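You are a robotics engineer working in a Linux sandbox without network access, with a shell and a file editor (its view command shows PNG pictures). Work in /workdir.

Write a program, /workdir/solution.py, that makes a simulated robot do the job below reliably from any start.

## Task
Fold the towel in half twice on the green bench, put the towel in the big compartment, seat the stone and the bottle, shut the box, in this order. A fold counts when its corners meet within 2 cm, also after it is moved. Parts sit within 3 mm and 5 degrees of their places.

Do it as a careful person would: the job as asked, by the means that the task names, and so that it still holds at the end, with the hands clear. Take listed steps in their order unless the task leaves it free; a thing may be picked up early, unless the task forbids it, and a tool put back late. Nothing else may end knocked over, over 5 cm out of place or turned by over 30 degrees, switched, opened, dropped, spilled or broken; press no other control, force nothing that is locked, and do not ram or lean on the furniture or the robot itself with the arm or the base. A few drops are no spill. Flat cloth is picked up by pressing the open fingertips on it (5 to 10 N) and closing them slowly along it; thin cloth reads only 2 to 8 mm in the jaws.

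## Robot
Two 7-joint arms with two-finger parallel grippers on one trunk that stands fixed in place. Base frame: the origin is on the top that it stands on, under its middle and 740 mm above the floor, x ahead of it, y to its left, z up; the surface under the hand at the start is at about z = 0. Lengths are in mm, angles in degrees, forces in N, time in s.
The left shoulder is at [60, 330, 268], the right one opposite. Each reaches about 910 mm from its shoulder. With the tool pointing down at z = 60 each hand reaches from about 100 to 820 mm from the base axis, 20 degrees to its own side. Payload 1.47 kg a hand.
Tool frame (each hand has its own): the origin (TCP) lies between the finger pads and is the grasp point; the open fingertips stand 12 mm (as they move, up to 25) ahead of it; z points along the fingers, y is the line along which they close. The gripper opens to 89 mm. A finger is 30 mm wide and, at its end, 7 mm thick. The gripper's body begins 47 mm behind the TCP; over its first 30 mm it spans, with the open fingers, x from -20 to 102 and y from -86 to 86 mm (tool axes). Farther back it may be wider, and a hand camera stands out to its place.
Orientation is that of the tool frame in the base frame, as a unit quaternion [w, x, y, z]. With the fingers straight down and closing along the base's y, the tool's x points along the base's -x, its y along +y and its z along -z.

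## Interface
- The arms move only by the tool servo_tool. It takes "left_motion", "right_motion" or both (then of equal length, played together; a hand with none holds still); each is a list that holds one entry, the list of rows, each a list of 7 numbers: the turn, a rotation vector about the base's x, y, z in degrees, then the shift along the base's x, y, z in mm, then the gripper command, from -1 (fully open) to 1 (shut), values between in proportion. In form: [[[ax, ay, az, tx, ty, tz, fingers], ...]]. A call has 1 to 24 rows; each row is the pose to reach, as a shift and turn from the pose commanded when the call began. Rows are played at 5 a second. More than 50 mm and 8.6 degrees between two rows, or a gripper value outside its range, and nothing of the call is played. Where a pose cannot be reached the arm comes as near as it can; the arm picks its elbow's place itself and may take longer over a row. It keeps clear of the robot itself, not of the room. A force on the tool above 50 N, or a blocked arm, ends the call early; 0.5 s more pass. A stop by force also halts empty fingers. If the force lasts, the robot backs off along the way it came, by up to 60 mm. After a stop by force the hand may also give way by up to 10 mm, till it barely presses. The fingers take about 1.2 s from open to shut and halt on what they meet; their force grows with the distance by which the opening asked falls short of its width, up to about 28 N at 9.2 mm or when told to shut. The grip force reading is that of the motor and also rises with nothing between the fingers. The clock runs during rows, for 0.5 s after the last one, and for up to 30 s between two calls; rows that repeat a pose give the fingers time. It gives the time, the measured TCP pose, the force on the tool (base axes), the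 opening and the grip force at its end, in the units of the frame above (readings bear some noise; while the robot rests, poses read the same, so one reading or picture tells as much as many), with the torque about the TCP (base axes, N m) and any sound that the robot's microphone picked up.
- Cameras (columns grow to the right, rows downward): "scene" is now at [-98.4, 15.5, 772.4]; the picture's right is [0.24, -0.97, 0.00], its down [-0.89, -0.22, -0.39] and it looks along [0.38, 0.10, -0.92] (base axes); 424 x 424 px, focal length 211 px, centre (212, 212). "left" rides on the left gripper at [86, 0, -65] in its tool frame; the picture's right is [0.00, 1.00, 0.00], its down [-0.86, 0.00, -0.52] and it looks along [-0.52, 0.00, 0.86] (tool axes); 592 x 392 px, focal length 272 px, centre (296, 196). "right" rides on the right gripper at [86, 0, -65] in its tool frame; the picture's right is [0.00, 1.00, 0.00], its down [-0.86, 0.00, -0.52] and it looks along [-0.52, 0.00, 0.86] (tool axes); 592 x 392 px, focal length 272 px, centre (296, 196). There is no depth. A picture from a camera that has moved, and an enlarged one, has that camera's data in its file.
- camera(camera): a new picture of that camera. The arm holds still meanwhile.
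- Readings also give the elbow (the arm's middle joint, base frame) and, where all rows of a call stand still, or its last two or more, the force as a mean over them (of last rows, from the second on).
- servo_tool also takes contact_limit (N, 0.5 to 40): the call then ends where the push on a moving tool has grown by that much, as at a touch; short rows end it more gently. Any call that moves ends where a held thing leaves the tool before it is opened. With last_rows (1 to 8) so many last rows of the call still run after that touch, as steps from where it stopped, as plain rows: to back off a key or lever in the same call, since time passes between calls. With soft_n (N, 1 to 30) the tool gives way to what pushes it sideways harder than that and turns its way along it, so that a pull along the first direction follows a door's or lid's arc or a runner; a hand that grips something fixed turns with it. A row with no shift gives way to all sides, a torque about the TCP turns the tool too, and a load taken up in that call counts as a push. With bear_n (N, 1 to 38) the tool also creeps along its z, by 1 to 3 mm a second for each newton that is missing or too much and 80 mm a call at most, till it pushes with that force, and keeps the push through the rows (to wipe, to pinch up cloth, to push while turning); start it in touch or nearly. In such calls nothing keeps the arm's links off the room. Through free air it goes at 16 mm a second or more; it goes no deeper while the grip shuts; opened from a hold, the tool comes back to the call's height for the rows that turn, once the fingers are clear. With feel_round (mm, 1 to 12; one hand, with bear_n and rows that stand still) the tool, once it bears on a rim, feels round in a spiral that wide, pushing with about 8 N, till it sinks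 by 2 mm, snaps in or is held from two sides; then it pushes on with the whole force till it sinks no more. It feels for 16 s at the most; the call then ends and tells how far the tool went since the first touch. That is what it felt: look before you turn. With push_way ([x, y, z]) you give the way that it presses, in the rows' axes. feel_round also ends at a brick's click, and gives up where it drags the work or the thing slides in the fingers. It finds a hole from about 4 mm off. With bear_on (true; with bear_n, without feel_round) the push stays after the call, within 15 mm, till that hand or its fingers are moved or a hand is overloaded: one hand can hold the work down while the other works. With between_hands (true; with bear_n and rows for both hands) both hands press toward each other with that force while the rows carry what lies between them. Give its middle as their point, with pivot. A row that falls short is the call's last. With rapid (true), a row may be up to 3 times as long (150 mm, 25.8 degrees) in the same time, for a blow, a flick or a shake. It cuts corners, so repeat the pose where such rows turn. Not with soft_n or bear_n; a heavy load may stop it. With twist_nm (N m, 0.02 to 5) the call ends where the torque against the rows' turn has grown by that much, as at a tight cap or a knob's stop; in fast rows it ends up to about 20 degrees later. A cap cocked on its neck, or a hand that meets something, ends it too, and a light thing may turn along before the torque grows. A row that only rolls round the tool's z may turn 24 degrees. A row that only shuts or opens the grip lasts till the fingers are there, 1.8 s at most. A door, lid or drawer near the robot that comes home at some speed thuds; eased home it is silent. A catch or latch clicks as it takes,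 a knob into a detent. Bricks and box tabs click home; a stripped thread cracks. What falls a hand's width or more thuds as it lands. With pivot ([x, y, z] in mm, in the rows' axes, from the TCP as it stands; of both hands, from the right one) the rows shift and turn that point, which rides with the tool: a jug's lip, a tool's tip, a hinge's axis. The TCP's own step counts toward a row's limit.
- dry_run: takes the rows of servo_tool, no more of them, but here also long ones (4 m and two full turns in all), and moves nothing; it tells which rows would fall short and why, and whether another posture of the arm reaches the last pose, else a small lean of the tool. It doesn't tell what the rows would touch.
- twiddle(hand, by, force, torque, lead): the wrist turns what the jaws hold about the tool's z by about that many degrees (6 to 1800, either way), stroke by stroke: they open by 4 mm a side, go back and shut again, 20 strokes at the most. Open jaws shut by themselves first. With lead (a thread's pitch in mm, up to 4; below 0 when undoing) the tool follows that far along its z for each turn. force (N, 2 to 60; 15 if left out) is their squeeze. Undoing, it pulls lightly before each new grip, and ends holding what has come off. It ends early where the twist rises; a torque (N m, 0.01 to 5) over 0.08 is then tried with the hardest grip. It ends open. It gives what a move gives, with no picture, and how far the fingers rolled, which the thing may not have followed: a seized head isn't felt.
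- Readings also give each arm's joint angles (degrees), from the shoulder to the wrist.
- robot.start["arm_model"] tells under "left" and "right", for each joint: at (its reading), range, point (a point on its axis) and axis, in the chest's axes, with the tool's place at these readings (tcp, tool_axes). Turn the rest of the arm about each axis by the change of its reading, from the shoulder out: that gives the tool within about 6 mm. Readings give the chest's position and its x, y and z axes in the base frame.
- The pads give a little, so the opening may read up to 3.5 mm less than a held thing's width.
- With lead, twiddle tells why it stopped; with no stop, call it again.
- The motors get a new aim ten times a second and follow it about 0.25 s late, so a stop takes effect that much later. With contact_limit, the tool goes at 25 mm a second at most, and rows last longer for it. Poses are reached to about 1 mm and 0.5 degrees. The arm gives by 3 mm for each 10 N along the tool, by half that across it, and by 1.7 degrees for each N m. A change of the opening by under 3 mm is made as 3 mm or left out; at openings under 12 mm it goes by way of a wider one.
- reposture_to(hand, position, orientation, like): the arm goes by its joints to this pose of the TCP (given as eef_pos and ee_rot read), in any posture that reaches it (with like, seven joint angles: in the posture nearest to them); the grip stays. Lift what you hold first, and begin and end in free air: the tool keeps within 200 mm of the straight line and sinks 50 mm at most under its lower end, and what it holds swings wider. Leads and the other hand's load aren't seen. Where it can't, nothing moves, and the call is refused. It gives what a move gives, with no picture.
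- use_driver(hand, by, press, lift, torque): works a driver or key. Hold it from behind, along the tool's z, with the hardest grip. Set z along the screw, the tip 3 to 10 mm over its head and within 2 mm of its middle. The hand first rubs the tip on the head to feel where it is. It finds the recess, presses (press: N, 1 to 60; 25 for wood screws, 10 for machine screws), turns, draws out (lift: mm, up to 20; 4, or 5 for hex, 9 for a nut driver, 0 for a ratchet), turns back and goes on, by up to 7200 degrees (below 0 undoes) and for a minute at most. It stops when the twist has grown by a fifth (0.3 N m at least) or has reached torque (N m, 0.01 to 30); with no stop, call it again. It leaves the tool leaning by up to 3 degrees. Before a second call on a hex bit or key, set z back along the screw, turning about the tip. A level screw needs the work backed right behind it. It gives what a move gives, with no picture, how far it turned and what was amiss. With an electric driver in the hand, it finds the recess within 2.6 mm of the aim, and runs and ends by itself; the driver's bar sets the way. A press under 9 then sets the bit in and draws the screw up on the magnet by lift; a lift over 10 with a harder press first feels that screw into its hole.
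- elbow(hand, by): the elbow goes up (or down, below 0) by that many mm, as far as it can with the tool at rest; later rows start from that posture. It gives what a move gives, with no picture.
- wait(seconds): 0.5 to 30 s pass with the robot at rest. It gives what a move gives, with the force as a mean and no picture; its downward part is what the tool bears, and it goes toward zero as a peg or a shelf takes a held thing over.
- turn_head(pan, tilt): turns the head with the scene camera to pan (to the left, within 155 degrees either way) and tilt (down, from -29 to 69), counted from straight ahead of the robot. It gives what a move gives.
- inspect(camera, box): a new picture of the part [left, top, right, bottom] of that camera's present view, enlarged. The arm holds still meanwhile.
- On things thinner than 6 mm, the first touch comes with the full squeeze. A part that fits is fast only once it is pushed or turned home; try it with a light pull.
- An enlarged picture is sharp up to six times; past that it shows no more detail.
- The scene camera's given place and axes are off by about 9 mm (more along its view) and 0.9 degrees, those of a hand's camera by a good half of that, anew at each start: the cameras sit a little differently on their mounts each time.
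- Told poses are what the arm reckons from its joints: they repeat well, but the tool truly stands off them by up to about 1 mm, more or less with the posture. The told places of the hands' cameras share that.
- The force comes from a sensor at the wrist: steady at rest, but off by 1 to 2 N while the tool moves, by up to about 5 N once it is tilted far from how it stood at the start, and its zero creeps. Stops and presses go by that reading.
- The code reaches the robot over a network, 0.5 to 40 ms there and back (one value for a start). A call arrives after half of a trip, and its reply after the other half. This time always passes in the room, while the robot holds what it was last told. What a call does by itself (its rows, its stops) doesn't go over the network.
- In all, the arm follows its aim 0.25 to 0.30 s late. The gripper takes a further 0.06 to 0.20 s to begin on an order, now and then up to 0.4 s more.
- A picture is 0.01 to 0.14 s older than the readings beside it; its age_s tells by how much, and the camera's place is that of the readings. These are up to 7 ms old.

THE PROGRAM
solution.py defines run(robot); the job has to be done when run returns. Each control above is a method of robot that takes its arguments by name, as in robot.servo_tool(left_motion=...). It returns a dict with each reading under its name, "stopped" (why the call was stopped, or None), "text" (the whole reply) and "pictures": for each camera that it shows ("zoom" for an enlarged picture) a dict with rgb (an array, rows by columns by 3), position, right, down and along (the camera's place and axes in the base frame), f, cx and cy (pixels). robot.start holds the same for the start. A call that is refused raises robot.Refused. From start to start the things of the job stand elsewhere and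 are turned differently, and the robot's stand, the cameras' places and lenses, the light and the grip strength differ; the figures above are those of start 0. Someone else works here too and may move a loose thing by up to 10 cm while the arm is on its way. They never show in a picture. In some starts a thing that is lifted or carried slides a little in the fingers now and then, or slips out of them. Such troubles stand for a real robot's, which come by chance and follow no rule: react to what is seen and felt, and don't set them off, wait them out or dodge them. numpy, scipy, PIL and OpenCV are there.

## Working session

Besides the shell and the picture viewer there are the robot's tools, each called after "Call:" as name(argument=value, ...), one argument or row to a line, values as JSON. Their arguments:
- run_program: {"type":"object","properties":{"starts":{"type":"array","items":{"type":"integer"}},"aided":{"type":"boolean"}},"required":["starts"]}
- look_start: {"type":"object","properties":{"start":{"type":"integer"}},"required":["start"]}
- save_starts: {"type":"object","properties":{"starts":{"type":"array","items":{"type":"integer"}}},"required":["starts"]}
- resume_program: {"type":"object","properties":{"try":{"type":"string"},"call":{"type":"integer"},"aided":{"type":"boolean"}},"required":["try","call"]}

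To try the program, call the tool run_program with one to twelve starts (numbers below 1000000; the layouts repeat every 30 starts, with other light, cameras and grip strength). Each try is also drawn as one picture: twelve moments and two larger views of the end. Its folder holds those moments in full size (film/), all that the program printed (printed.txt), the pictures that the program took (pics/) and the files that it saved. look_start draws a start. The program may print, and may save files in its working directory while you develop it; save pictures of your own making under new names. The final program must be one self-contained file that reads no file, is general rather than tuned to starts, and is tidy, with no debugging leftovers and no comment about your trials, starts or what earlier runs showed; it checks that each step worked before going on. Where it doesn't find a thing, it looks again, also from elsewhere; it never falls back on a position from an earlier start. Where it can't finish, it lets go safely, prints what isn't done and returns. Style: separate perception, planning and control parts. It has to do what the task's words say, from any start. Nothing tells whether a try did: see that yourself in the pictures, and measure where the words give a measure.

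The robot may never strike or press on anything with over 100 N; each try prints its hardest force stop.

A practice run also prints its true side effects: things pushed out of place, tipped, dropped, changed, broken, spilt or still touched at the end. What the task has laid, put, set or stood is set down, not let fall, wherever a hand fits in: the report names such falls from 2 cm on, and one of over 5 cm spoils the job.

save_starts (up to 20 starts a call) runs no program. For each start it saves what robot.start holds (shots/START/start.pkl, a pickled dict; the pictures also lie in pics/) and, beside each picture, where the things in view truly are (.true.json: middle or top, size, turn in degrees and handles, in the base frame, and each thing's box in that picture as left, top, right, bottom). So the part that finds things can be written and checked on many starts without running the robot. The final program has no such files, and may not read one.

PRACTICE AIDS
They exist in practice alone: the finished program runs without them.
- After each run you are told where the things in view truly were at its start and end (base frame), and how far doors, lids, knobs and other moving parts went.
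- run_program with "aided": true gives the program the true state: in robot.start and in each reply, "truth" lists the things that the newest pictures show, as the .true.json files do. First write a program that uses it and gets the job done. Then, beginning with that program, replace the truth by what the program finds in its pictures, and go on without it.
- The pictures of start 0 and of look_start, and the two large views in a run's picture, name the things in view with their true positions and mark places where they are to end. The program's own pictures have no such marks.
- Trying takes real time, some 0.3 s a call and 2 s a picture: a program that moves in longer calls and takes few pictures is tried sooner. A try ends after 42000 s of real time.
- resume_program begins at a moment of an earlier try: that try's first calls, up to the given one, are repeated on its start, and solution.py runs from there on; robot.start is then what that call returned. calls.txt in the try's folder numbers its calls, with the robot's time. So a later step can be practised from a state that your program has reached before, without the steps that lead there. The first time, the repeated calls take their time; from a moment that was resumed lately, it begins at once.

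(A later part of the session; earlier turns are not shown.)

```bash
cd /workdir && cat dev/hooks.py dev/tail.py dev/build.py dev/ed.py; cat src/e_arm.py
```

```text
def KK(): return np.array(_S['truth']['towel']['own_corners'], float)
def tw(tag, frame=None):
    t = _S['truth'].get('towel')
    if t:
        K = KK(); D = np.sort(norm(K[:, None] - K)[np.triu_indices(4, 1)]).round().astype(int).tolist()
        L = K if frame is None else np.c_[Rect(frame[:2], frame[2], (0, 0)).inward(K), K[:, 2]]
        note('TOWEL', tag, 'top', int(t['top_z']), str(L.round().astype(int).tolist()).replace(' ', ''), D[1], D[5])
        return D
def keep(place, stroke=None, station=None, **more):
    pickle.dump(dict(bench=vars(place.bench), wall=place.wall, things={n: vars(t.pose) for n, t in place.things.items()}, mounts=place.eyes.mounts, opening=place.arms.opening, stroke=stroke and (vars(stroke), station), **more), open(f"s{_S['calls']:03d}.pkl", 'wb'))
def restore(robot, path):
    d = pickle.load(open('/workdir/runs/' + path, 'rb')); _S['calls'] = int(path[-7:-4])
    place = _S['place'] = Workplace(Spy(robot))
    place.bench, place.wall = Rect(**d['bench']), d['wall']
    place.things = {n: Thing(n, Pose(**p)) for n, p in d['things'].items()}
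    place.eyes.mounts = d['mounts']; place.arms.opening.update(d.get('opening', {}))
    for t in robot.start.get('truth') or []: _S['truth'][t['name']] = t
    return place, d
def stash(f, course, grips): keep(f.place, stance=[vars(j) for j in course.stance], grips=grips, meeting=vars(_S['meeting']), station_=course.station); note('HALVE', course.stance, course.station, course.cost)
FILM = []; NCOL = 7; PEEK = True
def film(im, tag):
    h, w = im.shape[:2]; im = cv2.resize((255 * (np.asarray(im)[:, (w - h) // 2:][:, :h] / 255) ** .8).astype(np.uint8), (256, 256), interpolation=cv2.INTER_AREA)
    cv2.putText(im, tag, (4, 14), 0, 0.5, (255, 255, 0)); FILM.append(im); ims = FILM + [0 * im] * (-len(FILM) % NCOL)
    cv2.imwrite('strip.png', np.vstack([np.hstack(ims[i:i + NCOL]) for i in range(0, len(ims), NCOL)])[..., ::-1]); cv2.imwrite(f'f{len(FILM):02d}_{tag.split()[0]}.png', im[..., ::-1])
def snap(hand, box, tag): film(list(_S['place'].arms.robot.inspect(camera=hand, box=box)['pictures'].values())[0]['rgb'], tag)
def scene_at(p, r, tag): film(_S['place'].eyes.enlarge('scene', p + drum(r, -r / 2, r / 2)).rgb, tag)
def peek(tag, m):
    _S['meeting'] = m
    if not PEEK: return
    arms = _S['place'].arms; h = m.holder if tag in ('taken', 'hang') else m.runner
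    if tag == 'offer': snap(m.holder, [186, 110, 406, 330], tag)
    elif tag == 'ran': scene_at(arms.pose(h).point, 80, tag)
    else: snap(h, [176, 130, 416, 370], tag)
    if 'towel' in _S['truth']: t = arms.pose(h); K = KK(); i = norm(K - t.point).argmin(); note('PEEK', tag, i, t.inward(K[i]) - [0, 0, 24.5])
def peek2(tag, f):
    if not PEEK: return
    if tag in ('hang',): f.place.overlook(); scene_at(at_height(f.state[:, :2].mean(0), f.state[0, 3] * .6), 220, 'two')
    else:
        for h in f.hands: snap(h, [100, 0, 492, 392], f'{tag} {h}')
def pick(robot, cases):
    n = robot.start['time']
    return min(cases, key=lambda c: abs(float([l for l in open('/workdir/runs/' + c[:-8] + 'calls.txt') if l.startswith(str(int(c[-7:-4])) + ' ')][0].split()[1]) - n))
def turn_no(n):
    import os
    return int(os.getcwd().split('runs/')[-1][:3]) % n
import sys, time, pickle, traceback, functools
np.set_printoptions(precision=1, suppress=True, linewidth=220)
_S = dict(t0=time.time(), truth={}, n=0, place=None, calls=0)
def note(*a):
    p = _S['place']
    with open('log.txt', 'a') as f: print(f"[{_S['calls']} {p.arms.reply['time'] if p else 0:.0f}s]", *[round(float(x), 2) if isinstance(x, (float, np.floating)) else x for x in a], file=f)
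class Spy:
    def __init__(s, r): s.r = r; s.start = r.start; s.Refused = r.Refused
    def __getattr__(s, k):
        def call(**kw):
            _S['calls'] += 1
            out = getattr(s.r, k)(**kw)
            for t in out.get('truth') or []: _S['truth'][t['name']] = t
            if out['stopped'] and 'as much as' not in out['stopped']: note('STOP', k, out['stopped'].split(';')[0], *[p.arms.joints(h).round() if 0 else np.array(out[h + '_joint angles']) * JOINT_SIGNS[h] for h in HANDS if 'left the tool' not in out['stopped']])
            for l in out['text'].split('\n'):
                if 'sound' in l or 'thud' in l or 'heard' in l or 'reach' in l: note('TEXT', l)
            if k in ('camera', 'inspect'):
                p = _S['place']; pic = list(out['pictures'].values())[0]; m = p.eyes.mounts[kw['camera']]
                pickle.dump(dict(pic=pic, cam=kw['camera'], mount=np.median(m, 0) if m else np.zeros(6), truth=out.get('truth'), tool={h: (p.arms.pose(h).point, p.arms.pose(h).axes, p.arms.width(h)) for h in HANDS}), open(f"v{_S['calls']:03d}.pkl", 'wb'))
                pk = _S.get('packer')
                if pk and pk.name and out.get('truth'):
                    t = [t for t in out['truth'] if t['name'] == NAMES[pk.name]]
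                    if t:
                        t = t[0]; c = pk.held.pose.outward([0, 0, t['size'][2] / 2])
                        note('INHAND', pk.name, (np.array(t['centre']) - c) @ p.arms.pose(pk.hand).axes, 'yaw', 0 if pk.name == 'bottle' else wrap(t['yaw'] - pk.held.yaw, 180), 'tilt', t['tilt'], 'w', p.arms.width(pk.hand))
            return out
        return call
NAMES = {'box': 'cleaning kit box', 'lid': 'kit box lid', 'stone': 'oilstone', 'bottle': 'dropper bottle'}
def brief(x):
    if isinstance(x, Thing): return f"{x.name}@{x.pose.point} {x.yaw:.1f}{'' if x.upright else ' lying'}"
    if isinstance(x, Carry): return f"carry {x.hand} to {x.goal.point} worth {x.worth:.0f}"
    if isinstance(x, (tuple, list)): return '(' + ','.join(brief(y) for y in x) + ')'
    if isinstance(x, (float, np.floating)): return f'{x:.2f}'
    if isinstance(x, (str, int, bool, np.bool_, np.ndarray)) or x is None: return str(x)
    return '.'
def trace(owner, name):
    f = owner[name] if isinstance(owner, dict) else getattr(owner, name)
    @functools.wraps(f)
    def g(*a, **k):
        t = time.process_time(); out = f(*a, **k); note(name, *[x for x in a if isinstance(x, str)], '->', brief(out), f'cpu {time.process_time()-t:.1f}'); return out
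    owner.__setitem__(name, g) if isinstance(owner, dict) else setattr(owner, name, g)
def _init(s, *a):
    Exception.__init__(s, *a); note('TROUBLE', *a); _S.setdefault('troubles', []).append(str(a[0])[:60])
Trouble.__init__ = _init
import glob,sys
src=''.join(open(f).read() for f in sorted(glob.glob('/workdir/src/[a-z]_*.py')))
open('/workdir/dev/lib.py','w').write(src)
if len(sys.argv)>1:
    extra='' if sys.argv[1]=='final' else ''.join('\n\n'+open(f).read() for f in sys.argv[1:])
    open('/workdir/solution.py','w').write(src+extra)
def sub(path, old, new):
    path='/workdir/src/'+path if '/' not in path else path
    s=open(path).read(); assert s.count(old)==1, (path, old[:60], s.count(old)); open(path,'w').write(s.replace(old,new))
def between(path, start, end, new):
    path='/workdir/src/'+path if '/' not in path else path
    s=open(path).read(); assert s.count(start)==1,(path,start,s.count(start)); i=s.index(start); j=s.index(end,i+1) if end else len(s)
    open(path,'w').write(s[:i]+new+s[j:])


# ======================================================================================
# Planning: the arms and the room
# ======================================================================================

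JOINT_SIGNS = {"left": np.array([-1, 1, -1, 1, -1, 1, -1]), "right": np.ones(7)}
JOINT_LOW = np.array([-175, -116, -175, -3, -175, -95, -175])
JOINT_HIGH = np.array([175, 118, 175, 181, 175, 178, 175])
LINKS = np.array([[0, 0, 0], [0, 0, 0], [52.5, 0, 293], [-77.5, 0, 342.5], [0, 0, 0], [-76, 0, 97], [0, 0, 150]])
# Spheres round the links: joint, place in that joint's axes, radius.
ARM_SPHERES = [(1, (0, 55, 0), 55), (1, (0, -55, 0), 55), (1, (0, 0, 100), 80), (1, (0, 0, 200), 58),
               (2, (52, 50, 293), 50), (2, (52, -50, 293), 50), (2, (15, 0, 260), 58),
               (3, (-77, 0, 60), 58), (3, (-77, 0, 150), 48), (3, (-77, 0, 240), 55),
               (5, (0, 35, 0), 44), (5, (0, -35, 0), 44), (5, (-76, 0, 0), 42), (5, (-76, 0, 60), 42),
               (6, (0, 14, 30), 40), (6, (0, -14, 30), 40), (6, (0, 25, 76), 29), (6, (0, -25, 76), 29),
               (6, (-86, 0, 85), 22), (6, (42, 0, 53), 22), (6, (0, 0, 125), 20), (6, (0, 0, 158), 17)]
SPHERE_JOINTS = np.array([sphere[0] for sphere in ARM_SPHERES])
SPHERE_PLACES = np.array([sphere[1] for sphere in ARM_SPHERES], float)
SPHERE_RADII = np.array([sphere[2] for sphere in ARM_SPHERES], float)
WRIST_SPHERES = slice(9, 16)
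# The fixed parts of the robot, as upright or leaning rods: foot, head, radius.
POSTS = [((60, 330, 0), (60, 330, 268), 50), ((60, -330, 0), (60, -330, 268), 50),
         ((0, 0, 0), (0, 0, 30), 46), ((0, 0, 60), (-162, 0, 730), 24)]


def gripper_points(opening):
    """Points on the skin of the fingers, their linkage, the gripper's body and its camera, in tool axes."""
    tip, half = tip_length(opening), opening / 2
    side = [(14, half + 6, tip), (15, half + 12.5, tip - 10), (15, half + 12.5, tip - 28), (15, half + 15, tip - 45),
            (12, half + 30, tip - 54), (12, 50 + 0.4 * opening, -38), (26, 50, -47), (26, 0, -47)]
    points = [(x * sx, y * sy, z) for x, y, z in side for sx in (-1, 0, 1) for sy in (-1, 1)]
    points += [(x, y, -49) for x in (70, 102) for y in (-16, 16)]
    return np.stack([np.stack(np.broadcast_arrays(*point, tip)[:3], -1) for point in points], -2)


def arm_chain(hand, joints):
    """Origins and axes of the seven joints, and the tool's pose, for any array of postures."""
    joints = np.asarray(joints, float)
    origin, frame = np.broadcast_to(SHOULDER[hand], joints.shape[:-1] + (3,)), np.eye(3)
    origins, frames = [], []
    for index in range(7):
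        frame = frame @ turn(2 - index % 2, joints[..., index])
        origins.append(origin)
        frames.append(frame)
        origin = origin + frame @ LINKS[index]
    return np.stack(origins, -2), np.stack(frames, -3), Pose(origin, frame * [-1, -1, 1])


def arm_spheres(hand, joints):
    origins, frames, _ = arm_chain(hand, joints)
    return origins[..., SPHERE_JOINTS, :] + (frames[..., SPHERE_JOINTS, :, :] @ SPHERE_PLACES[..., None])[..., 0]


def upright_posture(hand, pose):
    """Joint angles with the elbow straight up for any array of poses; NaN where the arm is too short."""
    point = np.asarray(pose.point, float)
    ahead = np.broadcast_to(pose.axes[..., 2], point.shape)
    flange = point - 247.0 * ahead - SHOULDER[hand]
    upper, lower = norm(LINKS[2]), norm(LINKS[3])
    forearm = outward = unit(flange * [1, 1, 0])
    with np.errstate(invalid="ignore"):
        for last in [False] * 13 + [True]:
            offset = unit(forearm - ahead * (forearm * ahead).sum(-1, keepdims=True))
            wrist = flange - offset * np.where((offset * outward).sum(-1, keepdims=True) > -0.3, 76.0, -76.0)
            span = norm(wrist)
            cosines = np.stack([(upper ** 2 + span ** 2 - lower ** 2) / (2 * upper * span),
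                                (lower ** 2 + span ** 2 - upper ** 2) / (2 * lower * span)])
            bends = np.degrees(np.arccos(cosines if last else cosines.clip(-1, 1)))
            slope = np.degrees(np.arctan2(norm(wrist[..., :2]), wrist[..., 2]))
            swing, lift, reach = heading(wrist), slope - bends[0] - 10.16, slope + bends[1] + 12.75
            frame = turn(2, swing) @ turn(1, reach)
            forearm = frame[..., 2]
        rest = np.swapaxes(frame, -1, -2) @ (pose.axes * [-1, -1, 1])
        bent = np.sign((offset * (flange - wrist)).sum(-1, keepdims=True))
        joints = np.stack([swing, lift, 0 * swing, reach - lift, heading(bent * rest[..., 2]),
                           bent[..., 0] * np.degrees(np.arccos(rest[..., 2, 2].clip(-1, 1))),
                           heading(bent * rest[..., 2, :] * [-1, 1, 1])], -1)
        return np.where(norm(arm_chain(hand, joints)[2].point - point)[..., None] < 1.0, joints, np.nan)


def follow(hand, joints, poses):
    """The postures that the arm goes through along rows: it moves its joints as little as it can."""
    joints, postures = np.array(joints, float), []
    for pose in poses:
        for _ in range(3):
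            origins, frames, tool = arm_chain(hand, joints)
            axes = np.array([frames[index][:, 2 - index % 2] for index in range(7)])
            jacobian = np.vstack([np.cross(axes, tool.point - origins).T / 1000, axes.T])
            error = np.r_[(pose.point - tool.point) / 1000, np.radians(turn_vector(pose.axes @ tool.axes.T))]
            step = jacobian.T @ np.linalg.solve(jacobian @ jacobian.T + 1e-5 * np.eye(6), error)
            joints = joints + np.degrees(step.clip(-0.3, 0.3))
        reached = norm(arm_chain(hand, joints)[2].point - pose.point) < 3.0
        postures.append(joints if reached else joints * np.nan)
    return np.array(postures)


def joint_slack(joints):
    return np.nan_to_num(np.minimum(joints - JOINT_LOW, JOINT_HIGH - joints).min(-1), nan=-90.0)


def arms_gap(joints):
    left, right = (arm_spheres(hand, joints[hand]) for hand in HANDS)
    squares = (left ** 2).sum(-1)[..., None] + (right ** 2).sum(-1)[..., None, :] - 2 * left @ np.swapaxes(right, -1, -2)
    gaps = np.sqrt(np.abs(squares)) - (SPHERE_RADII[:, None] + SPHERE_RADII)
    return np.nan_to_num(gaps.min((-1, -2)), nan=-99.0)


def room_gap(hand, joints, walls):
    """Least distance of the arm from the walls (point, inward normal) and from the robot's fixed parts."""
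    spheres = arm_spheres(hand, joints)
    gaps = [((spheres[..., :2] - point) @ normal - SPHERE_RADII).min(-1) for point, normal in walls]
    for foot, head, radius in POSTS:
        rod = np.subtract(head, foot)
        own = norm(np.subtract(head, SHOULDER[hand])) < 1
        chosen = SPHERE_JOINTS >= 5 if own else SPHERE_JOINTS >= 0
        offsets = spheres[..., chosen, :] - foot
        along = (offsets @ rod / (rod @ rod)).clip(0, 1)[..., None]
        gaps.append((norm(offsets - along * rod) - radius - SPHERE_RADII[chosen]).min(-1))
    return np.nan_to_num(np.min(gaps, axis=0), nan=-99.0)


def reach_slack(joints):
    """How much farther the arm could stretch."""
    return np.nan_to_num(649.0 * (1 - np.cos(np.radians(joints[..., 3] - 22.9) / 2)) - 3.0, nan=-99.0)


def things_gap(pose, local_points, prisms):
    """Least distance from the prisms of points that ride with the tool."""
    points = pose.point[..., None, :] + local_points @ np.swapaxes(pose.axes, -1, -2)
    gap = np.full(points.shape[:-2], 999.0)
    for prism in prisms:
        gap = np.minimum(gap, np.maximum(prism.distance(points), points[..., 2] - prism.height).min(-1))
    return np.nan_to_num(gap, nan=-99.0)


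def straight(start, goal, step=45.0, count=None):
    """Poses on the straight way from `start` (left out) to `goal`."""
    shift, twist = goal.point - start.point, turn_vector(goal.axes @ start.axes.T)
    count = count or int(max(1, np.ceil(norm(shift) / step), np.ceil(norm(twist) / 8.0)))
    return [Pose(start.point + shift * part, turn_matrix(twist * part) @ start.axes)
            for part in np.arange(1, count + 1) / count]
```

```bash
cd /workdir && cat > /tmp/t8.py <<'E'
import sys,glob,re,pickle,numpy as np
sys.path.insert(0,'/workdir/dev'); import lib; from lib import *
lib.LAY=40.; lib.FLIP_RELEASE=(50,0,0); lib.note=lambda *a:0
np.set_printoptions(precision=0,suppress=True,linewidth=200)
for d in sorted(glob.glob('/workdir/runs/187_start*')):
    L=[int(l[1:].split()[0]) for l in open(d+'/log.txt') if 'TOWEL seen flip' in l]
    if not L: continue
    S=pickle.load(open(f'{d}/s{L[0]:03d}.pkl','rb')); bench=Rect(**S['bench']); things={n:Thing(n,Pose(**p)) for n,p in S['things'].items()}
    p,n=S['wall']
    room=Room(bench,[(p+20*n,n)],{k:t.prism for k,t in things.items()},[]); P=StrokePlanner(room,things['box'])
    print(d[-7:], P.compartment.centre, round(P.compartment.yaw), 'wall',p,n)
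    for side in (1,-1):
        st=Stroke('stow',(side*65.,),150.); fr=P._free_frames(st)[0]; out=[]
        for i in range(4):
            best=[]
            for s in st.stances:
                m=[P._poise_at(st,s,fr[i:i+1],k)[1][0] for k in ((st.way[-1][0]-st.release[1],45.),*st.way[::-1])]
                f=[poise(s,[placed(fr[i:i+1],12.,side*a)],h,[-12.],P.room,3.)[1][0] for a,h in ((4,12),(-25,75))]
                best.append((round(min(m)),round(min(f))))
            out.append(max(best,key=min))
        print('  ',side,out,[P._workable(st,s)[1] for s in st.stances])
E
python3 dev/build.py; python3 /tmp/t8.py
```

```text
_start0 [ 254. -163.] -37 wall [632. 106.] [-1.  0.]
   1 [(14, -17), (17, 26), (44, 56), (-11, 29)] [array([inf,  8.,  6.]), array([inf,  8.,  5.]), array([inf, inf]), array([ 6., inf])]
   -1 [(43, 56), (15, 29), (20, -22), (-9, 29)] [array([ 5.,  8., inf]), array([ 5.,  8., inf]), array([ 7., inf]), array([inf, inf])]
start10 [221. 153.] -110 wall [-189. -146.] [ 1. -0.]
   1 [(-2, -30), (7, 29), (16, 45), (-23, 3)] [array([inf, inf]), array([ 7., inf]), array([inf, 12.]), array([inf, 12.])]
   -1 [(33, 56), (3, -5), (0, -21), (18, 29)] [array([17., inf,  8.]), array([17., inf,  8.]), array([ 5., inf]), array([ 6., inf])]
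start12 [311. 157.] -18 wall [-188. -150.] [ 1. -0.]
   1 [(43, 29), (30, 29), (27, 56), (77, 13)] [array([ 7., inf, inf]), array([ 7.,  6., inf]), array([ 5.,  6., inf,  8.]), array([ 6.,  5., inf])]
   -1 [(43, 56), (37, 29), (42, 29), (44, 29)] [array([6., 5., 5.]), array([ 6., inf,  5.]), array([ 5.,  6., inf,  5.]), array([6., 6., 5.])]
start14 [ 344. -382.] 142 wall [ 649. -136.] [-1. -0.]
   1 [(26, 29), (38, -1), (14, 28), (30, 29)] [array([], dtype=float64), array([], dtype=float64), array([ 6., inf,  9.,  6.]), array([ 6., inf,  9.,  6.])]
   -1 [(-264, -264), (41, 29), (16, 29), (27, 7)] [array([], dtype=float64), array([], dtype=float64), array([inf,  5.,  8., 12.]), array([inf, inf,  8., 12.])]
start15 [244. 143.] 128 wall [-191. -207.] [1. 0.]
   1 [(-6, 29), (22, -19), (21, 50), (43, 29)] [array([inf, inf]), array([inf,  7.]), array([inf,  6.,  5.]), array([inf,  7.,  5.])]
   -1 [(-7, 65), (44, 29), (21, 29), (19, -16)] [array([inf,  6.]), array([inf, inf]), array([ 5.,  7., inf]), array([ 6.,  8., inf])]
_start2 [328. 191.] 164 wall [-223. -183.] [ 1. -0.]
   1 [(34, 29), (44, 10), (43, 65), (50, 29)] [array([inf, 13.,  7.]), array([inf,  7.,  5.]), array([inf,  9.,  5.,  5.]), array([ 6., inf,  5.])]
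   -1 [(35, 65), (43, 29), (43, 29), (56, 25)] [array([6., 5., 8.]), array([ 6.,  8., 19.]), array([inf,  5.,  5.,  8.]), array([5., 5., 6.])]
_start3 [252.  52.] -16 wall [-157. -245.] [1. 0.]
   1 [(43, 29), (40, 29), (44, 56), (49, 29)] [array([5., 8., 5., 5.]), array([5., 5., 5., 5.]), array([5., 6., 6.]), array([5., 5., 6.])]
   -1 [(43, 48), (36, 29), (44, 29), (52, 29)] [array([5., 6., 5., 5.]), array([5., 6., 5., 5.]), array([5., 6., 6.]), array([5., 6., 6.])]
_start4 [274. 177.] -132 wall [-179. -166.] [1. 0.]
   1 [(44, -22), (22, 29), (40, 65), (-5, 29)] [array([inf, inf]), array([ 6., inf]), array([inf,  7.,  5.]), array([inf, inf,  5.])]
   -1 [(44, 56), (22, 29), (38, -28), (-6, 29)] [array([ 6., inf]), array([inf, inf]), array([ 5.,  7., inf]), array([ 6., inf, inf])]
_start6 [193. 124.] -162 wall [-151. -237.] [1. 0.]
   1 [(26, -45), (5, 21), (43, 56), (-17, 29)] [array([inf, inf]), array([ 9., inf]), array([inf, 16.,  5.]), array([16.,  5.])]
   -1 [(31, 36), (7, 29), (7, -22), (-19, 29)] [array([ 7., inf]), array([inf, inf, inf]), array([ 5., 13., inf]), array([13., inf])]
_start7 [ 283. -271.] -39 wall [659.  76.] [-1.  0.]
   1 [(-9, -21), (-13, 29), (12, 38), (-7, 6)] [array([inf]), array([inf]), array([inf, inf]), array([ 9., inf])]
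   -1 [(10, 56), (-16, -10), (-6, -79), (13, 29)] [array([9.]), array([9.]), array([inf,  9.]), array([inf,  9.])]
_start8 [188.  89.] 6 wall [-176. -209.] [1. 0.]
   1 [(43, 29), (26, 29), (-1, 4), (34, 29)] [array([11.,  6., inf, 17.]), array([ 7.,  6., inf, 17.]), array([ 5., 20., inf,  6.]), array([ 6., 16.,  6.])]
   -1 [(9, -4), (0, 29), (33, 29), (37, 29)] [array([inf, inf,  6., 14.]), array([inf, inf, inf, 14.]), array([inf, inf, inf,  6.]), array([inf, 25., 14.,  6.])]
```

```bash
cd /workdir && cp -r src src_v7 && cat > /tmp/p2.py <<'E'
import sys; sys.path.insert(0,'/workdir/dev'); from ed import *
sub('d_towel.py','''    def edge(self, frame, lanes):''','''    def aligned(self, frame):
        """The frame, turned so as to lie along and across the outline near it."""
        near = np.flatnonzero(self.free & (norm(self.outline - frame[:2]) < 130))
        return placed(frame, 0.0, 0.0, np.median(np.r_[0.0, wrap(self.inward(near) - frame[2], 90.0)]))

    def edge(self, frame, lanes):''')
sub('j_folder.py','towel.square_corner(*stroke.tips(guess))','towel.square_corner(*stroke.tips(towel.aligned(guess)))')
E
python3 /tmp/p2.py; sh dev/b.sh dev/cloth.py dev/nop.py dev/var.py dev/e73.py; python3 dev/chk.py
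```

```text
(no output)
```

Call:
run_program(
  starts=[0,2,3,4,6,7,8,10,12,14,15,16],
  aided=true,
)

```text
start 0: the program ran to its end; ended at 694 s after 440 calls; force stops 0; side effects: none; picture: runs/188_start0/film.png
truly, at the start (base frame, mm): towel middle [200.0, 112.0, 16.0], its own corners [[180.0, 106.0, 1.0], [164.0, 37.0, 12.0], [151.0, 84.0, 24.0], [236.0, 231.0, 1.0]], 26% lying open; green bench top [274.0, 112.0, 0.0], turned -90.0 degrees; big compartment top [255.0, -162.0, 6.0], turned -37.0 degrees; cleaning kit box middle [273.0, -138.0, 31.0], turned -37.0 degrees; oilstone middle [38.0, 120.0, 13.0], turned 157.0 degrees; dropper bottle middle [71.0, 542.0, 23.0], turned 163.0 degrees; kit box lid middle [284.0, 424.0, 20.0], turned -29.0 degrees
truly, at the end (base frame, mm): towel middle [463.0, 109.0, 17.0], its own corners [[448.0, 223.0, 1.0], [383.0, 51.0, 1.0], [378.0, 27.0, 1.0], [402.0, 191.0, 1.0]], 27% lying open; green bench top [274.0, 112.0, 0.0], turned -90.0 degrees; big compartment top [255.0, -162.0, 6.0], turned -37.0 degrees; cleaning kit box middle [273.0, -138.0, 31.0], turned -37.0 degrees; oilstone middle [502.0, 571.0, 13.0], turned -23.0 degrees; kit box lid middle [302.0, 590.0, 20.0], turned 90.0 degrees; red plug middle [93.0, -855.0, 7.0], turned 0.0 degrees
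!a posture was refused: it |halve|6|flip|15|!corners of T do not meet|spread|spread|spread|208|22|min

start 2: the program ran to its end; ended at 780 s after 512 calls; force stops 0; side effects: none; picture: runs/188_start2/film.png
truly, at the start (base frame, mm): towel middle [263.0, -210.0, 16.0], its own corners [[285.0, -199.0, 1.0], [306.0, -176.0, 23.0], [284.0, -136.0, 14.0], [218.0, -295.0, 1.0]], 28% lying open; green bench top [126.0, -187.0, 0.0], turned 89.0 degrees; big compartment top [328.0, 191.0, 6.0], turned 164.0 degrees; cleaning kit box middle [320.0, 162.0, 31.0], turned 164.0 degrees; oilstone middle [425.0, -170.0, 13.0], turned -143.0 degrees; dropper bottle middle [346.0, -352.0, 23.0], turned -98.0 degrees; kit box lid middle [41.0, -532.0, 20.0], turned 89.0 degrees
truly, at the end (base frame, mm): towel middle [342.0, -184.0, 3.0], its own corners [[445.0, -60.0, 9.0], [370.0, -343.0, 3.0], [384.0, -352.0, 11.0], [448.0, -59.0, 1.0]], 51% lying open; green bench top [126.0, -187.0, 0.0], turned 89.0 degrees; big compartment top [328.0, 191.0, 6.0], turned 164.0 degrees; cleaning kit box middle [320.0, 162.0, 31.0], turned 164.0 degrees; oilstone middle [366.0, -573.0, 13.0], turned -91.0 degrees; dropper bottle middle [259.0, -677.0, 23.0], turned -100.0 degrees; kit box lid middle [41.0, -532.0, 20.0], turned 89.0 degrees
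!stone is not in fingers|shift|!hem of T stands across fin|halve|4|flip|14|!corners of T do not meet|spread|halve|18|300|25|min

start 3: the program ran to its end; ended at 743 s after 465 calls; force stops 0; side effects: none; picture: runs/188_start3/film.png
truly, at the start (base frame, mm): towel middle [317.0, -187.0, 16.0], its own corners [[339.0, -185.0, 1.0], [356.0, -121.0, 7.0], [337.0, -122.0, 7.0], [261.0, -284.0, 1.0]], 29% lying open; green bench top [196.0, -212.0, 0.0], turned 95.0 degrees; big compartment top [252.0, 51.0, 6.0], turned -15.0 degrees; cleaning kit box middle [260.0, 81.0, 31.0], turned -15.0 degrees; oilstone middle [355.0, -324.0, 13.0], turned -89.0 degrees; dropper bottle middle [453.0, -502.0, 23.0], turned -139.0 degrees; kit box lid middle [170.0, -620.0, 20.0], turned -135.0 degrees
truly, at the end (base frame, mm): towel middle [399.0, -299.0, 3.0], its own corners [[476.0, -443.0, 4.0], [469.0, -138.0, 3.0], [475.0, -158.0, 3.0], [444.0, -440.0, 3.0]], 51% lying open; green bench top [196.0, -212.0, 0.0], turned 95.0 degrees; big compartment top [252.0, 51.0, 6.0], turned -15.0 degrees; cleaning kit box middle [260.0, 81.0, 31.0], turned -15.0 degrees; oilstone middle [439.0, -641.0, 13.0], turned -89.0 degrees; dropper bottle middle [-28.0, -713.0, 23.0], turned 86.0 degrees; kit box lid middle [170.0, -620.0, 20.0], turned -135.0 degrees
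shift|halve|4|shift|flip|160|spread|spread|spread|halve|32|305|23|min

start 4: the program ran to its end; ended at 741 s after 477 calls; force stops 0; side effects: none; picture: runs/188_start4/film.png
truly, at the start (base frame, mm): towel middle [258.0, -100.0, 17.0], its own corners [[274.0, -101.0, 1.0], [311.0, -44.0, 6.0], [302.0, -35.0, 6.0], [199.0, -192.0, 1.0]], 26% lying open; green bench top [172.0, -148.0, 0.0], turned 93.0 degrees; big compartment top [274.0, 177.0, 6.0], turned -132.0 degrees; cleaning kit box middle [297.0, 156.0, 31.0], turned -132.0 degrees; oilstone middle [435.0, -209.0, 13.0], turned 27.0 degrees; dropper bottle middle [230.0, -328.0, 23.0], turned -27.0 degrees; kit box lid middle [255.0, -597.0, 20.0], turned 80.0 degrees
truly, at the end (base frame, mm): towel middle [379.0, -262.0, 3.0], its own corners [[478.0, -123.0, 1.0], [457.0, -120.0, 5.0], [428.0, -417.0, 3.0], [445.0, -423.0, 1.0]], 52% lying open; green bench top [172.0, -148.0, 0.0], turned 93.0 degrees; big compartment top [274.0, 177.0, 6.0], turned -132.0 degrees; cleaning kit box middle [297.0, 156.0, 31.0], turned -132.0 degrees; oilstone middle [16.0, -618.0, 13.0], turned -108.0 degrees; dropper bottle middle [-59.0, -520.0, 23.0], turned -28.0 degrees; kit box lid middle [179.0, -588.0, 20.0], turned 5.0 degrees
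!second corner of T was not|halve|19|flip|20|!corners of T do not meet|spread|spread|halve|22|303|23|min

start 6: the program ran to its end; ended at 646 s after 433 calls; force stops 0; side effects: none; picture: runs/188_start6/film.png
truly, at the start (base frame, mm): towel middle [362.0, -228.0, 15.0], its own corners [[379.0, -208.0, 1.0], [401.0, -161.0, 12.0], [402.0, -211.0, 26.0], [313.0, -344.0, 1.0]], 28% lying open; green bench top [199.0, -209.0, 0.0], turned 96.0 degrees; big compartment top [193.0, 124.0, 6.0], turned -162.0 degrees; cleaning kit box middle [203.0, 95.0, 31.0], turned -162.0 degrees; oilstone middle [477.0, -340.0, 13.0], turned -31.0 degrees; dropper bottle middle [473.0, -469.0, 23.0], turned -20.0 degrees; kit box lid middle [307.0, -517.0, 20.0], turned 172.0 degrees
truly, at the end (base frame, mm): towel middle [376.0, -313.0, 6.0], its own corners [[437.0, -394.0, 8.0], [432.0, -393.0, 3.0], [441.0, -398.0, 1.0], [439.0, -391.0, 9.0]], 26% lying open; green bench top [199.0, -209.0, 0.0], turned 96.0 degrees; big compartment top [193.0, 124.0, 6.0], turned -162.0 degrees; cleaning kit box middle [203.0, 95.0, 31.0], turned -162.0 degrees; dropper bottle middle [491.0, -637.0, 23.0], turned 160.0 degrees; kit box lid middle [275.0, -615.0, 20.0], turned -84.0 degrees
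halve|15|flip|169|spread|halve|14|flip|11|11|22|min

start 7: the program ran to its end; ended at 724 s after 445 calls; force stops 0; side effects: none; picture: runs/188_start7/film.png
truly, at the start (base frame, mm): towel middle [245.0, 151.0, 14.0], its own corners [[224.0, 144.0, 1.0], [199.0, 108.0, 24.0], [198.0, 90.0, 19.0], [312.0, 257.0, 1.0]], 29% lying open; green bench top [304.0, 104.0, 0.0], turned -94.0 degrees; big compartment top [284.0, -271.0, 6.0], turned -39.0 degrees; cleaning kit box middle [303.0, -247.0, 31.0], turned -39.0 degrees; oilstone middle [70.0, 151.0, 13.0], turned 37.0 degrees; kit box lid middle [407.0, 464.0, 20.0], turned -141.0 degrees
truly, at the end (base frame, mm): towel middle [346.0, 159.0, 3.0], its own corners [[403.0, 1.0, 4.0], [404.0, -1.0, 2.0], [434.0, 300.0, 3.0], [437.0, 299.0, 6.0]], 51% lying open; green bench top [304.0, 104.0, 0.0], turned -94.0 degrees; big compartment top [284.0, -271.0, 6.0], turned -39.0 degrees; cleaning kit box middle [303.0, -247.0, 31.0], turned -39.0 degrees; oilstone middle [190.0, 572.0, 13.0], turned 128.0 degrees; dropper bottle middle [163.0, 443.0, 23.0], turned 67.0 degrees; kit box lid middle [492.0, 513.0, 20.0], turned -113.0 degrees; red plug middle [64.0, -849.0, 7.0], turned -4.0 degrees
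halve|11|!stopped in row 5 (left han|!stopped in row 5 (left han|flip|176|spread|!stone is not in fingers|spread|halve|4|302|22|min

start 8: the program ran to its end; ended at 733 s after 478 calls; force stops 0; side effects: none; picture: runs/188_start8/film.png
truly, at the start (base frame, mm): towel middle [220.0, -145.0, 15.0], its own corners [[241.0, -145.0, 1.0], [281.0, -96.0, 4.0], [270.0, -136.0, 23.0], [138.0, -231.0, 1.0]], 28% lying open; green bench top [175.0, -183.0, 0.0], turned 95.0 degrees; big compartment top [188.0, 89.0, 6.0], turned 7.0 degrees; cleaning kit box middle [184.0, 120.0, 31.0], turned 7.0 degrees; oilstone middle [387.0, -29.0, 13.0], turned -171.0 degrees; dropper bottle middle [503.0, -595.0, 23.0], turned -45.0 degrees; kit box lid middle [301.0, -436.0, 20.0], turned 86.0 degrees
truly, at the end (base frame, mm): towel middle [360.0, -213.0, 3.0], its own corners [[362.0, -42.0, 1.0], [370.0, -47.0, 1.0], [488.0, -322.0, 3.0], [489.0, -319.0, 2.0]], 52% lying open; green bench top [175.0, -183.0, 0.0], turned 95.0 degrees; big compartment top [188.0, 89.0, 6.0], turned 7.0 degrees; cleaning kit box middle [184.0, 120.0, 31.0], turned 7.0 degrees; oilstone middle [34.0, -691.0, 13.0], turned 9.0 degrees; dropper bottle middle [503.0, -595.0, 23.0], turned -45.0 degrees; kit box lid middle [252.0, -615.0, 20.0], turned 101.0 degrees
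!a posture was refused: it |shift|halve|7|flip|19|!corners of T do not meet|spread|!second corner of T was not|!second corner of T was not|halve|9|307|25|min

start 10: the program ran to its end; ended at 662 s after 426 calls; force stops 0; side effects: none; picture: runs/188_start10/film.png
truly, at the start (base frame, mm): towel middle [313.0, -142.0, 18.0], its own corners [[331.0, -134.0, 1.0], [345.0, -89.0, 25.0], [344.0, -82.0, 29.0], [264.0, -241.0, 1.0]], 26% lying open; green bench top [162.0, -165.0, 0.0], turned 87.0 degrees; big compartment top [221.0, 153.0, 6.0], turned -110.0 degrees; cleaning kit box middle [250.0, 142.0, 31.0], turned -110.0 degrees; oilstone middle [295.0, -299.0, 13.0], turned -113.0 degrees; dropper bottle middle [298.0, -406.0, 23.0], turned -178.0 degrees; kit box lid middle [95.0, -567.0, 20.0], turned -38.0 degrees
truly, at the end (base frame, mm): towel middle [173.0, -121.0, 13.0], its own corners [[167.0, -82.0, 1.0], [213.0, -191.0, 1.0], [235.0, -78.0, 26.0], [214.0, -131.0, 1.0]], 24% lying open; green bench top [162.0, -165.0, 0.0], turned 87.0 degrees; big compartment top [221.0, 153.0, 6.0], turned -110.0 degrees; cleaning kit box middle [250.0, 142.0, 31.0], turned -110.0 degrees; oilstone middle [323.0, -628.0, 13.0], turned 22.0 degrees; dropper bottle middle [397.0, -527.0, 23.0], turned -178.0 degrees; kit box lid middle [95.0, -567.0, 20.0], turned -38.0 degrees
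halve|4|flip|12|!corners of T do not meet|spread|spread|spread|118|21|min

start 12: the program ran to its end; ended at 718 s after 457 calls; force stops 0; side effects: none; picture: runs/188_start12/film.png
truly, at the start (base frame, mm): towel middle [312.0, -173.0, 17.0], its own corners [[333.0, -167.0, 1.0], [371.0, -119.0, 12.0], [370.0, -162.0, 26.0], [246.0, -274.0, 1.0]], 27% lying open; green bench top [161.0, -174.0, 0.0], turned 87.0 degrees; big compartment top [312.0, 158.0, 6.0], turned -18.0 degrees; cleaning kit box middle [322.0, 188.0, 31.0], turned -18.0 degrees; oilstone middle [182.0, -347.0, 13.0], turned 22.0 degrees; dropper bottle middle [434.0, -297.0, 23.0], turned -116.0 degrees; kit box lid middle [151.0, -562.0, 20.0], turned -164.0 degrees
truly, at the end (base frame, mm): towel middle [386.0, -166.0, 2.0], its own corners [[437.0, -325.0, 5.0], [438.0, -327.0, 4.0], [479.0, -30.0, 9.0], [480.0, -28.0, 12.0]], 51% lying open; green bench top [161.0, -174.0, 0.0], turned 87.0 degrees; big compartment top [312.0, 158.0, 6.0], turned -18.0 degrees; cleaning kit box middle [322.0, 188.0, 31.0], turned -18.0 degrees; oilstone middle [182.0, -347.0, 13.0], turned 22.0 degrees; dropper bottle middle [-45.0, -647.0, 23.0], turned -115.0 degrees; kit box lid middle [151.0, -562.0, 20.0], turned -164.0 degrees; blue plug middle [477.0, 771.0, 7.0], turned 177.0 degrees
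shift|halve|4|flip|32|!corners of T do not meet|spread|spread|!hem of T stands across fin|!left arm cannot take that |halve|4|302|23|min

start 14: the program ran to its end; ended at 584 s after 369 calls; force stops 0; side effects: none; picture: runs/188_start14/film.png
truly, at the start (base frame, mm): towel middle [204.0, -149.0, 18.0], its own corners [[186.0, -159.0, 1.0], [185.0, -228.0, 18.0], [191.0, -217.0, 14.0], [250.0, -73.0, 1.0]], 24% lying open; green bench top [298.0, -143.0, 0.0], turned -89.0 degrees; big compartment top [345.0, -383.0, 6.0], turned 142.0 degrees; cleaning kit box middle [326.0, -407.0, 31.0], turned 142.0 degrees; oilstone middle [75.0, -78.0, 13.0], turned 0.0 degrees; dropper bottle middle [310.0, 62.0, 23.0], turned 34.0 degrees; kit box lid middle [362.0, 231.0, 20.0], turned 87.0 degrees
truly, at the end (base frame, mm): towel middle [333.0, -387.0, 12.0], its own corners [[435.0, -378.0, 12.0], [428.0, -379.0, 7.0], [434.0, -371.0, 7.0], [434.0, -373.0, 8.0]], 26% lying open; green bench top [298.0, -143.0, 0.0], turned -89.0 degrees; big compartment top [345.0, -383.0, 6.0], turned 142.0 degrees; cleaning kit box middle [326.0, -407.0, 31.0], turned 142.0 degrees; oilstone middle [120.0, -579.0, 13.0], turned -45.0 degrees; dropper bottle middle [526.0, -543.0, 23.0], turned 124.0 degrees; kit box lid middle [481.0, 320.0, 20.0], turned 87.0 degrees
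spread|halve|15|flip|11|stow|10|16|min

start 15: the program ran to its end; ended at 668 s after 438 calls; force stops 0; side effects: none; picture: runs/188_start15/film.png
truly, at the start (base frame, mm): towel middle [230.0, -130.0, 16.0], its own corners [[249.0, -126.0, 1.0], [281.0, -99.0, 27.0], [282.0, -97.0, 27.0], [157.0, -223.0, 1.0]], 26% lying open; green bench top [156.0, -174.0, 0.0], turned 96.0 degrees; big compartment top [244.0, 143.0, 6.0], turned 128.0 degrees; cleaning kit box middle [220.0, 124.0, 31.0], turned 128.0 degrees; oilstone middle [446.0, -339.0, 13.0], turned -32.0 degrees; dropper bottle middle [192.0, -363.0, 23.0], turned 122.0 degrees; kit box lid middle [327.0, -545.0, 20.0], turned 85.0 degrees
truly, at the end (base frame, mm): towel middle [267.0, -180.0, 12.0], its own corners [[138.0, -160.0, 3.0], [312.0, -198.0, 1.0], [202.0, -209.0, 14.0], [428.0, -127.0, 3.0]], 31% lying open; green bench top [156.0, -174.0, 0.0], turned 96.0 degrees; big compartment top [244.0, 143.0, 6.0], turned 128.0 degrees; cleaning kit box middle [220.0, 124.0, 31.0], turned 128.0 degrees; kit box lid middle [327.0, -545.0, 20.0], turned 85.0 degrees
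shift|halve|13|flip|16|!corners of T do not meet|spread|spread|spread|292|21|min

start 16: the program ran to its end; ended at 716 s after 455 calls; force stops 0; side effects: none; picture: runs/188_start16/film.png
truly, at the start (base frame, mm): towel middle [292.0, -169.0, 16.0], its own corners [[313.0, -167.0, 1.0], [352.0, -137.0, 18.0], [347.0, -132.0, 24.0], [219.0, -271.0, 1.0]], 28% lying open; green bench top [201.0, -202.0, 0.0], turned 94.0 degrees; big compartment top [217.0, 79.0, 6.0], turned -149.0 degrees; cleaning kit box middle [233.0, 52.0, 31.0], turned -149.0 degrees; oilstone middle [459.0, -191.0, 13.0], turned -173.0 degrees; dropper bottle middle [413.0, -310.0, 23.0], turned 96.0 degrees; kit box lid middle [342.0, -531.0, 20.0], turned -152.0 degrees
truly, at the end (base frame, mm): towel middle [440.0, -283.0, 3.0], its own corners [[502.0, -439.0, 1.0], [500.0, -438.0, 6.0], [522.0, -137.0, 2.0], [532.0, -139.0, 1.0]], 51% lying open; green bench top [201.0, -202.0, 0.0], turned 94.0 degrees; big compartment top [217.0, 79.0, 6.0], turned -149.0 degrees; cleaning kit box middle [233.0, 52.0, 31.0], turned -149.0 degrees; oilstone middle [149.0, -665.0, 13.0], turned -128.0 degrees; dropper bottle middle [12.0, -640.0, 23.0], turned -84.0 degrees; kit box lid middle [370.0, -645.0, 20.0], turned -91.0 degrees
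!hem of T stands across fin|halve|11|flip|28|!corners of T do not meet|spread|!hem of T stands across fin|halve|10|303|23|min
```

```bash
cd /workdir && for d in runs/188_start*; do echo $d; grep -E "FELT|TOWEL (tips|felt)" $d/log.txt | cut -c1-150; done; cat dev/fa.py; python3 dev/fa.py 188
```

```text
runs/188_start0
[240 362s] TOWEL tips top 19 [[3,-1,1],[11,0,10],[0,-9,5],[2,0,4]] 9 15
[254 381s] TOWEL felt top 19 [[2,-2,1],[10,1,8],[0,-9,5],[2,-1,3]] 8 15
[254 381s] FELT -1 1.0 4.26 3.9 3.26
[300 448s] TOWEL tips top 24 [[4,-8,7],[3,-1,16],[-1,-8,9],[1,-4,8]] 5 12
[314 467s] TOWEL felt top 24 [[4,-8,7],[3,-1,15],[-2,-9,9],[-1,-4,8]] 6 11
[314 467s] FELT -1 -12.18 16.66 16.55 17.54
runs/188_start10
[242 358s] TOWEL tips top 17 [[11,-1,6],[1,-1,1],[0,-4,2],[3,1,3]] 3 12
[256 376s] TOWEL felt top 17 [[11,0,6],[1,0,1],[0,-4,2],[3,1,3]] 4 12
[256 376s] FELT -1 1.05 4.64 3.94 3.5
[291 426s] TOWEL tips top 34 [[3,-3,26],[21,-15,7],[9,-5,7],[1,1,17]] 15 28
[305 445s] TOWEL felt top 33 [[3,1,13],[21,-17,9],[5,-10,7],[2,1,11]] 12 26
[305 445s] FELT -1 -7.97 12.65 12.55 12.35
runs/188_start12
[258 394s] TOWEL tips top 39 [[29,-9,12],[10,-1,1],[11,2,2],[0,-19,1]] 20 32
[272 413s] TOWEL felt top 39 [[28,-10,12],[10,-1,1],[11,2,2],[0,-19,1]] 20 31
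[272 413s] FELT -1 1.07 2.3 1.91 2.11
runs/188_start14
[295 483s] TOWEL tips top 25 [[7,-1,10],[2,0,2],[-1,-3,3],[0,-6,4]] 4 11
[309 502s] TOWEL felt top 25 [[6,-1,8],[2,0,1],[-2,-4,2],[0,-6,4]] 5 10
[309 502s] FELT -1 0.98 4.3 3.89 4.21
[346 555s] TOWEL tips top 31 [[3,0,14],[9,-5,7],[-1,-5,7],[0,-3,8]] 8 10
[360 574s] TOWEL felt top 30 [[3,1,12],[8,-4,7],[-2,-4,7],[0,-3,8]] 6 10
[360 574s] FELT -1 0.8 4.26 3.62 4.27
runs/188_start15
[263 390s] TOWEL tips top 18 [[13,-10,8],[3,-3,1],[1,0,3],[7,0,7]] 7 16
[277 409s] TOWEL felt top 18 [[13,-10,8],[3,-4,1],[0,-1,3],[6,0,6]] 7 17
[277 409s] FELT -1 1.4 4.2 2.91 2.98
[312 460s] TOWEL tips top 37 [[2,-8,17],[8,-15,7],[0,-12,7],[2,1,7]] 11 17
[326 480s] TOWEL felt top 35 [[2,-6,14],[9,-14,7],[1,-9,7],[1,2,7]] 9 17
[326 480s] FELT -1 1.27 3.52 3.82 3.7
runs/188_start16
[289 452s] TOWEL tips top 37 [[1,-11,3],[3,-1,1],[16,-24,11],[0,-10,5]] 11 28
[303 471s] TOWEL felt top 37 [[1,-11,3],[3,-1,1],[15,-24,10],[0,-10,5]] 11 28
[303 471s] FELT -1 1.28 3.0 1.3 2.99
runs/188_start2
[287 427s] TOWEL tips top 19 [[0,10,6],[9,0,8],[6,1,1],[7,0,3]] 6 14
[301 446s] TOWEL felt top 19 [[0,9,5],[8,0,7],[6,1,1],[6,0,3]] 5 12
[301 446s] FELT 1 1.08 4.1 4.3 3.51
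[344 511s] TOWEL tips top 24 [[0,10,8],[3,3,12],[15,0,7],[3,1,7]] 9 18
[358 530s] TOWEL felt top 23 [[0,9,9],[2,3,11],[15,0,7],[3,1,7]] 7 18
[358 530s] FELT 1 0.57 3.81 3.8 3.68
runs/188_start3
runs/188_start4
[287 439s] TOWEL tips top 28 [[9,-19,8],[2,-9,1],[-1,-2,3],[3,0,8]] 8 20
[301 458s] TOWEL felt top 28 [[9,-19,8],[2,-9,1],[-1,-2,3],[2,0,6]] 8 20
[301 458s] FELT -1 0.88 3.1 2.69 3.43
runs/188_start6
runs/188_start7
runs/188_start8
[269 416s] TOWEL tips top 24 [[11,5,1],[15,6,6],[0,14,6],[11,-1,3]] 6 19
[283 435s] TOWEL felt top 24 [[11,5,1],[15,4,5],[-1,12,6],[11,-1,3]] 7 18
[283 435s] FELT 1 0.98 2.9 3.4 2.5
import sys,glob,re,numpy as np
# flip analysis: tips relative to the lower pair, side-normalised (y>0 into the cloth): L2-L1, L3, L4
for d in sorted(sum([glob.glob(f'/workdir/runs/{r}_start*') for r in sys.argv[1:]],[]),key=lambda d:(d.split('_')[0],int(d.split('start')[1])%2,int(d.split('start')[1]))):
    on=False; out=[]; pre=None
    for l in open(d+'/log.txt'):
        m=re.search(r'TOWEL (\w+).*?(\[\[.*\]\]) (\d+) (\d+)',l)
        if m and m[1]=='seen' and not on: pre=np.array(eval(m[2]))
        if 'COURSE' in l:
            on="'flip'" in l; order=None
            if on: side=-1 if 'offsets=(-' in l else 1
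        if on and 'bitten [' in l and 'TOWEL' not in l: out.append('w'+l.split('[(')[1].split(',')[0])
        if on and m:
            K=np.array(eval(m[2]),float)
            if m[1]=='peeled': i=np.argsort(-K[:,0]); order=sorted(i[:2],key=lambda k:pre[k,2])+sorted(i[2:],key=lambda k:-pre[k,2])
            elif order and m[1] not in('landed','bitten'):
                K=K[order]*[1,side,1]; c=K[:2].mean(0)*[1,1,0]; f=lambda v:','.join(str(int(round(x))) for x in v)
                out.append((f'B({f((K[1]-K[0])[:2])}) ' if m[1]=='released' else '')+(f'{m[1][:3]} {f(K[2]-c)} {f(K[3]-c)} ' if m[1]!='seen' else '')+f'={m[4]}')
            if m[1]=='seen': pre=np.array(eval(m[2])); on=False
    print(d.split('/')[-1].replace('start',''),' '.join(out))
188_0 w5.9 B(0,-1) rel 3,8,7 -9,0,15 =17 wip 4,8,5 -8,0,10 =15 =15
188_2 w5.6 B(0,0) rel 5,10,5 -12,-2,16 =24 wip 6,10,6 -3,0,8 =14 =14
188_4 w7.6 B(4,-7) rel -8,14,11 -2,-6,9 =23 wip -8,14,8 -2,-5,8 =20 =20
188_6 w8.8 B(6,13) rel 10,26,5 -149,-34,1 =170 wip 10,26,4 -148,-34,1 =169 =169 w5.6 B(-4,11) rel -3,0,8 -6,0,15 =17 wip -2,-1,8 -5,-2,9 =11 =11
188_8 w6.8 B(-1,-6) rel 12,11,7 -4,4,6 =19 wip 12,11,6 -4,4,6 =19 =19
188_10 w6.7 B(1,3) rel -2,-2,5 -10,0,7 =11 wip -2,-2,3 -10,-2,6 =12 =12
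188_12 w2.8 B(-2,-2) rel 4,20,2 -25,20,29 =43 wip 10,20,1 -18,8,12 =32 =32
188_14 w5.6 B(3,3) rel 0,6,5 -6,0,11 =10 wip 0,4,4 -6,0,10 =11 =11
188_16 w3.9 B(0,10) rel 2,10,4 -18,19,14 =33 wip 2,4,5 -14,18,11 =28 =28
188_3 w11.2 B(0,3) rel -1,12,4 -150,-38,1 =157 wip 0,11,4 -152,-38,1 =160 =160
188_7 w6.5 B(-4,-9) rel 0,18,5 -173,-26,1 =178 wip 0,16,4 -172,-24,1 =176 =176
188_15 w5.9 B(3,-4) rel -12,11,15 -4,-2,8 =22 wip -11,8,8 -5,-2,7 =16 =16
```

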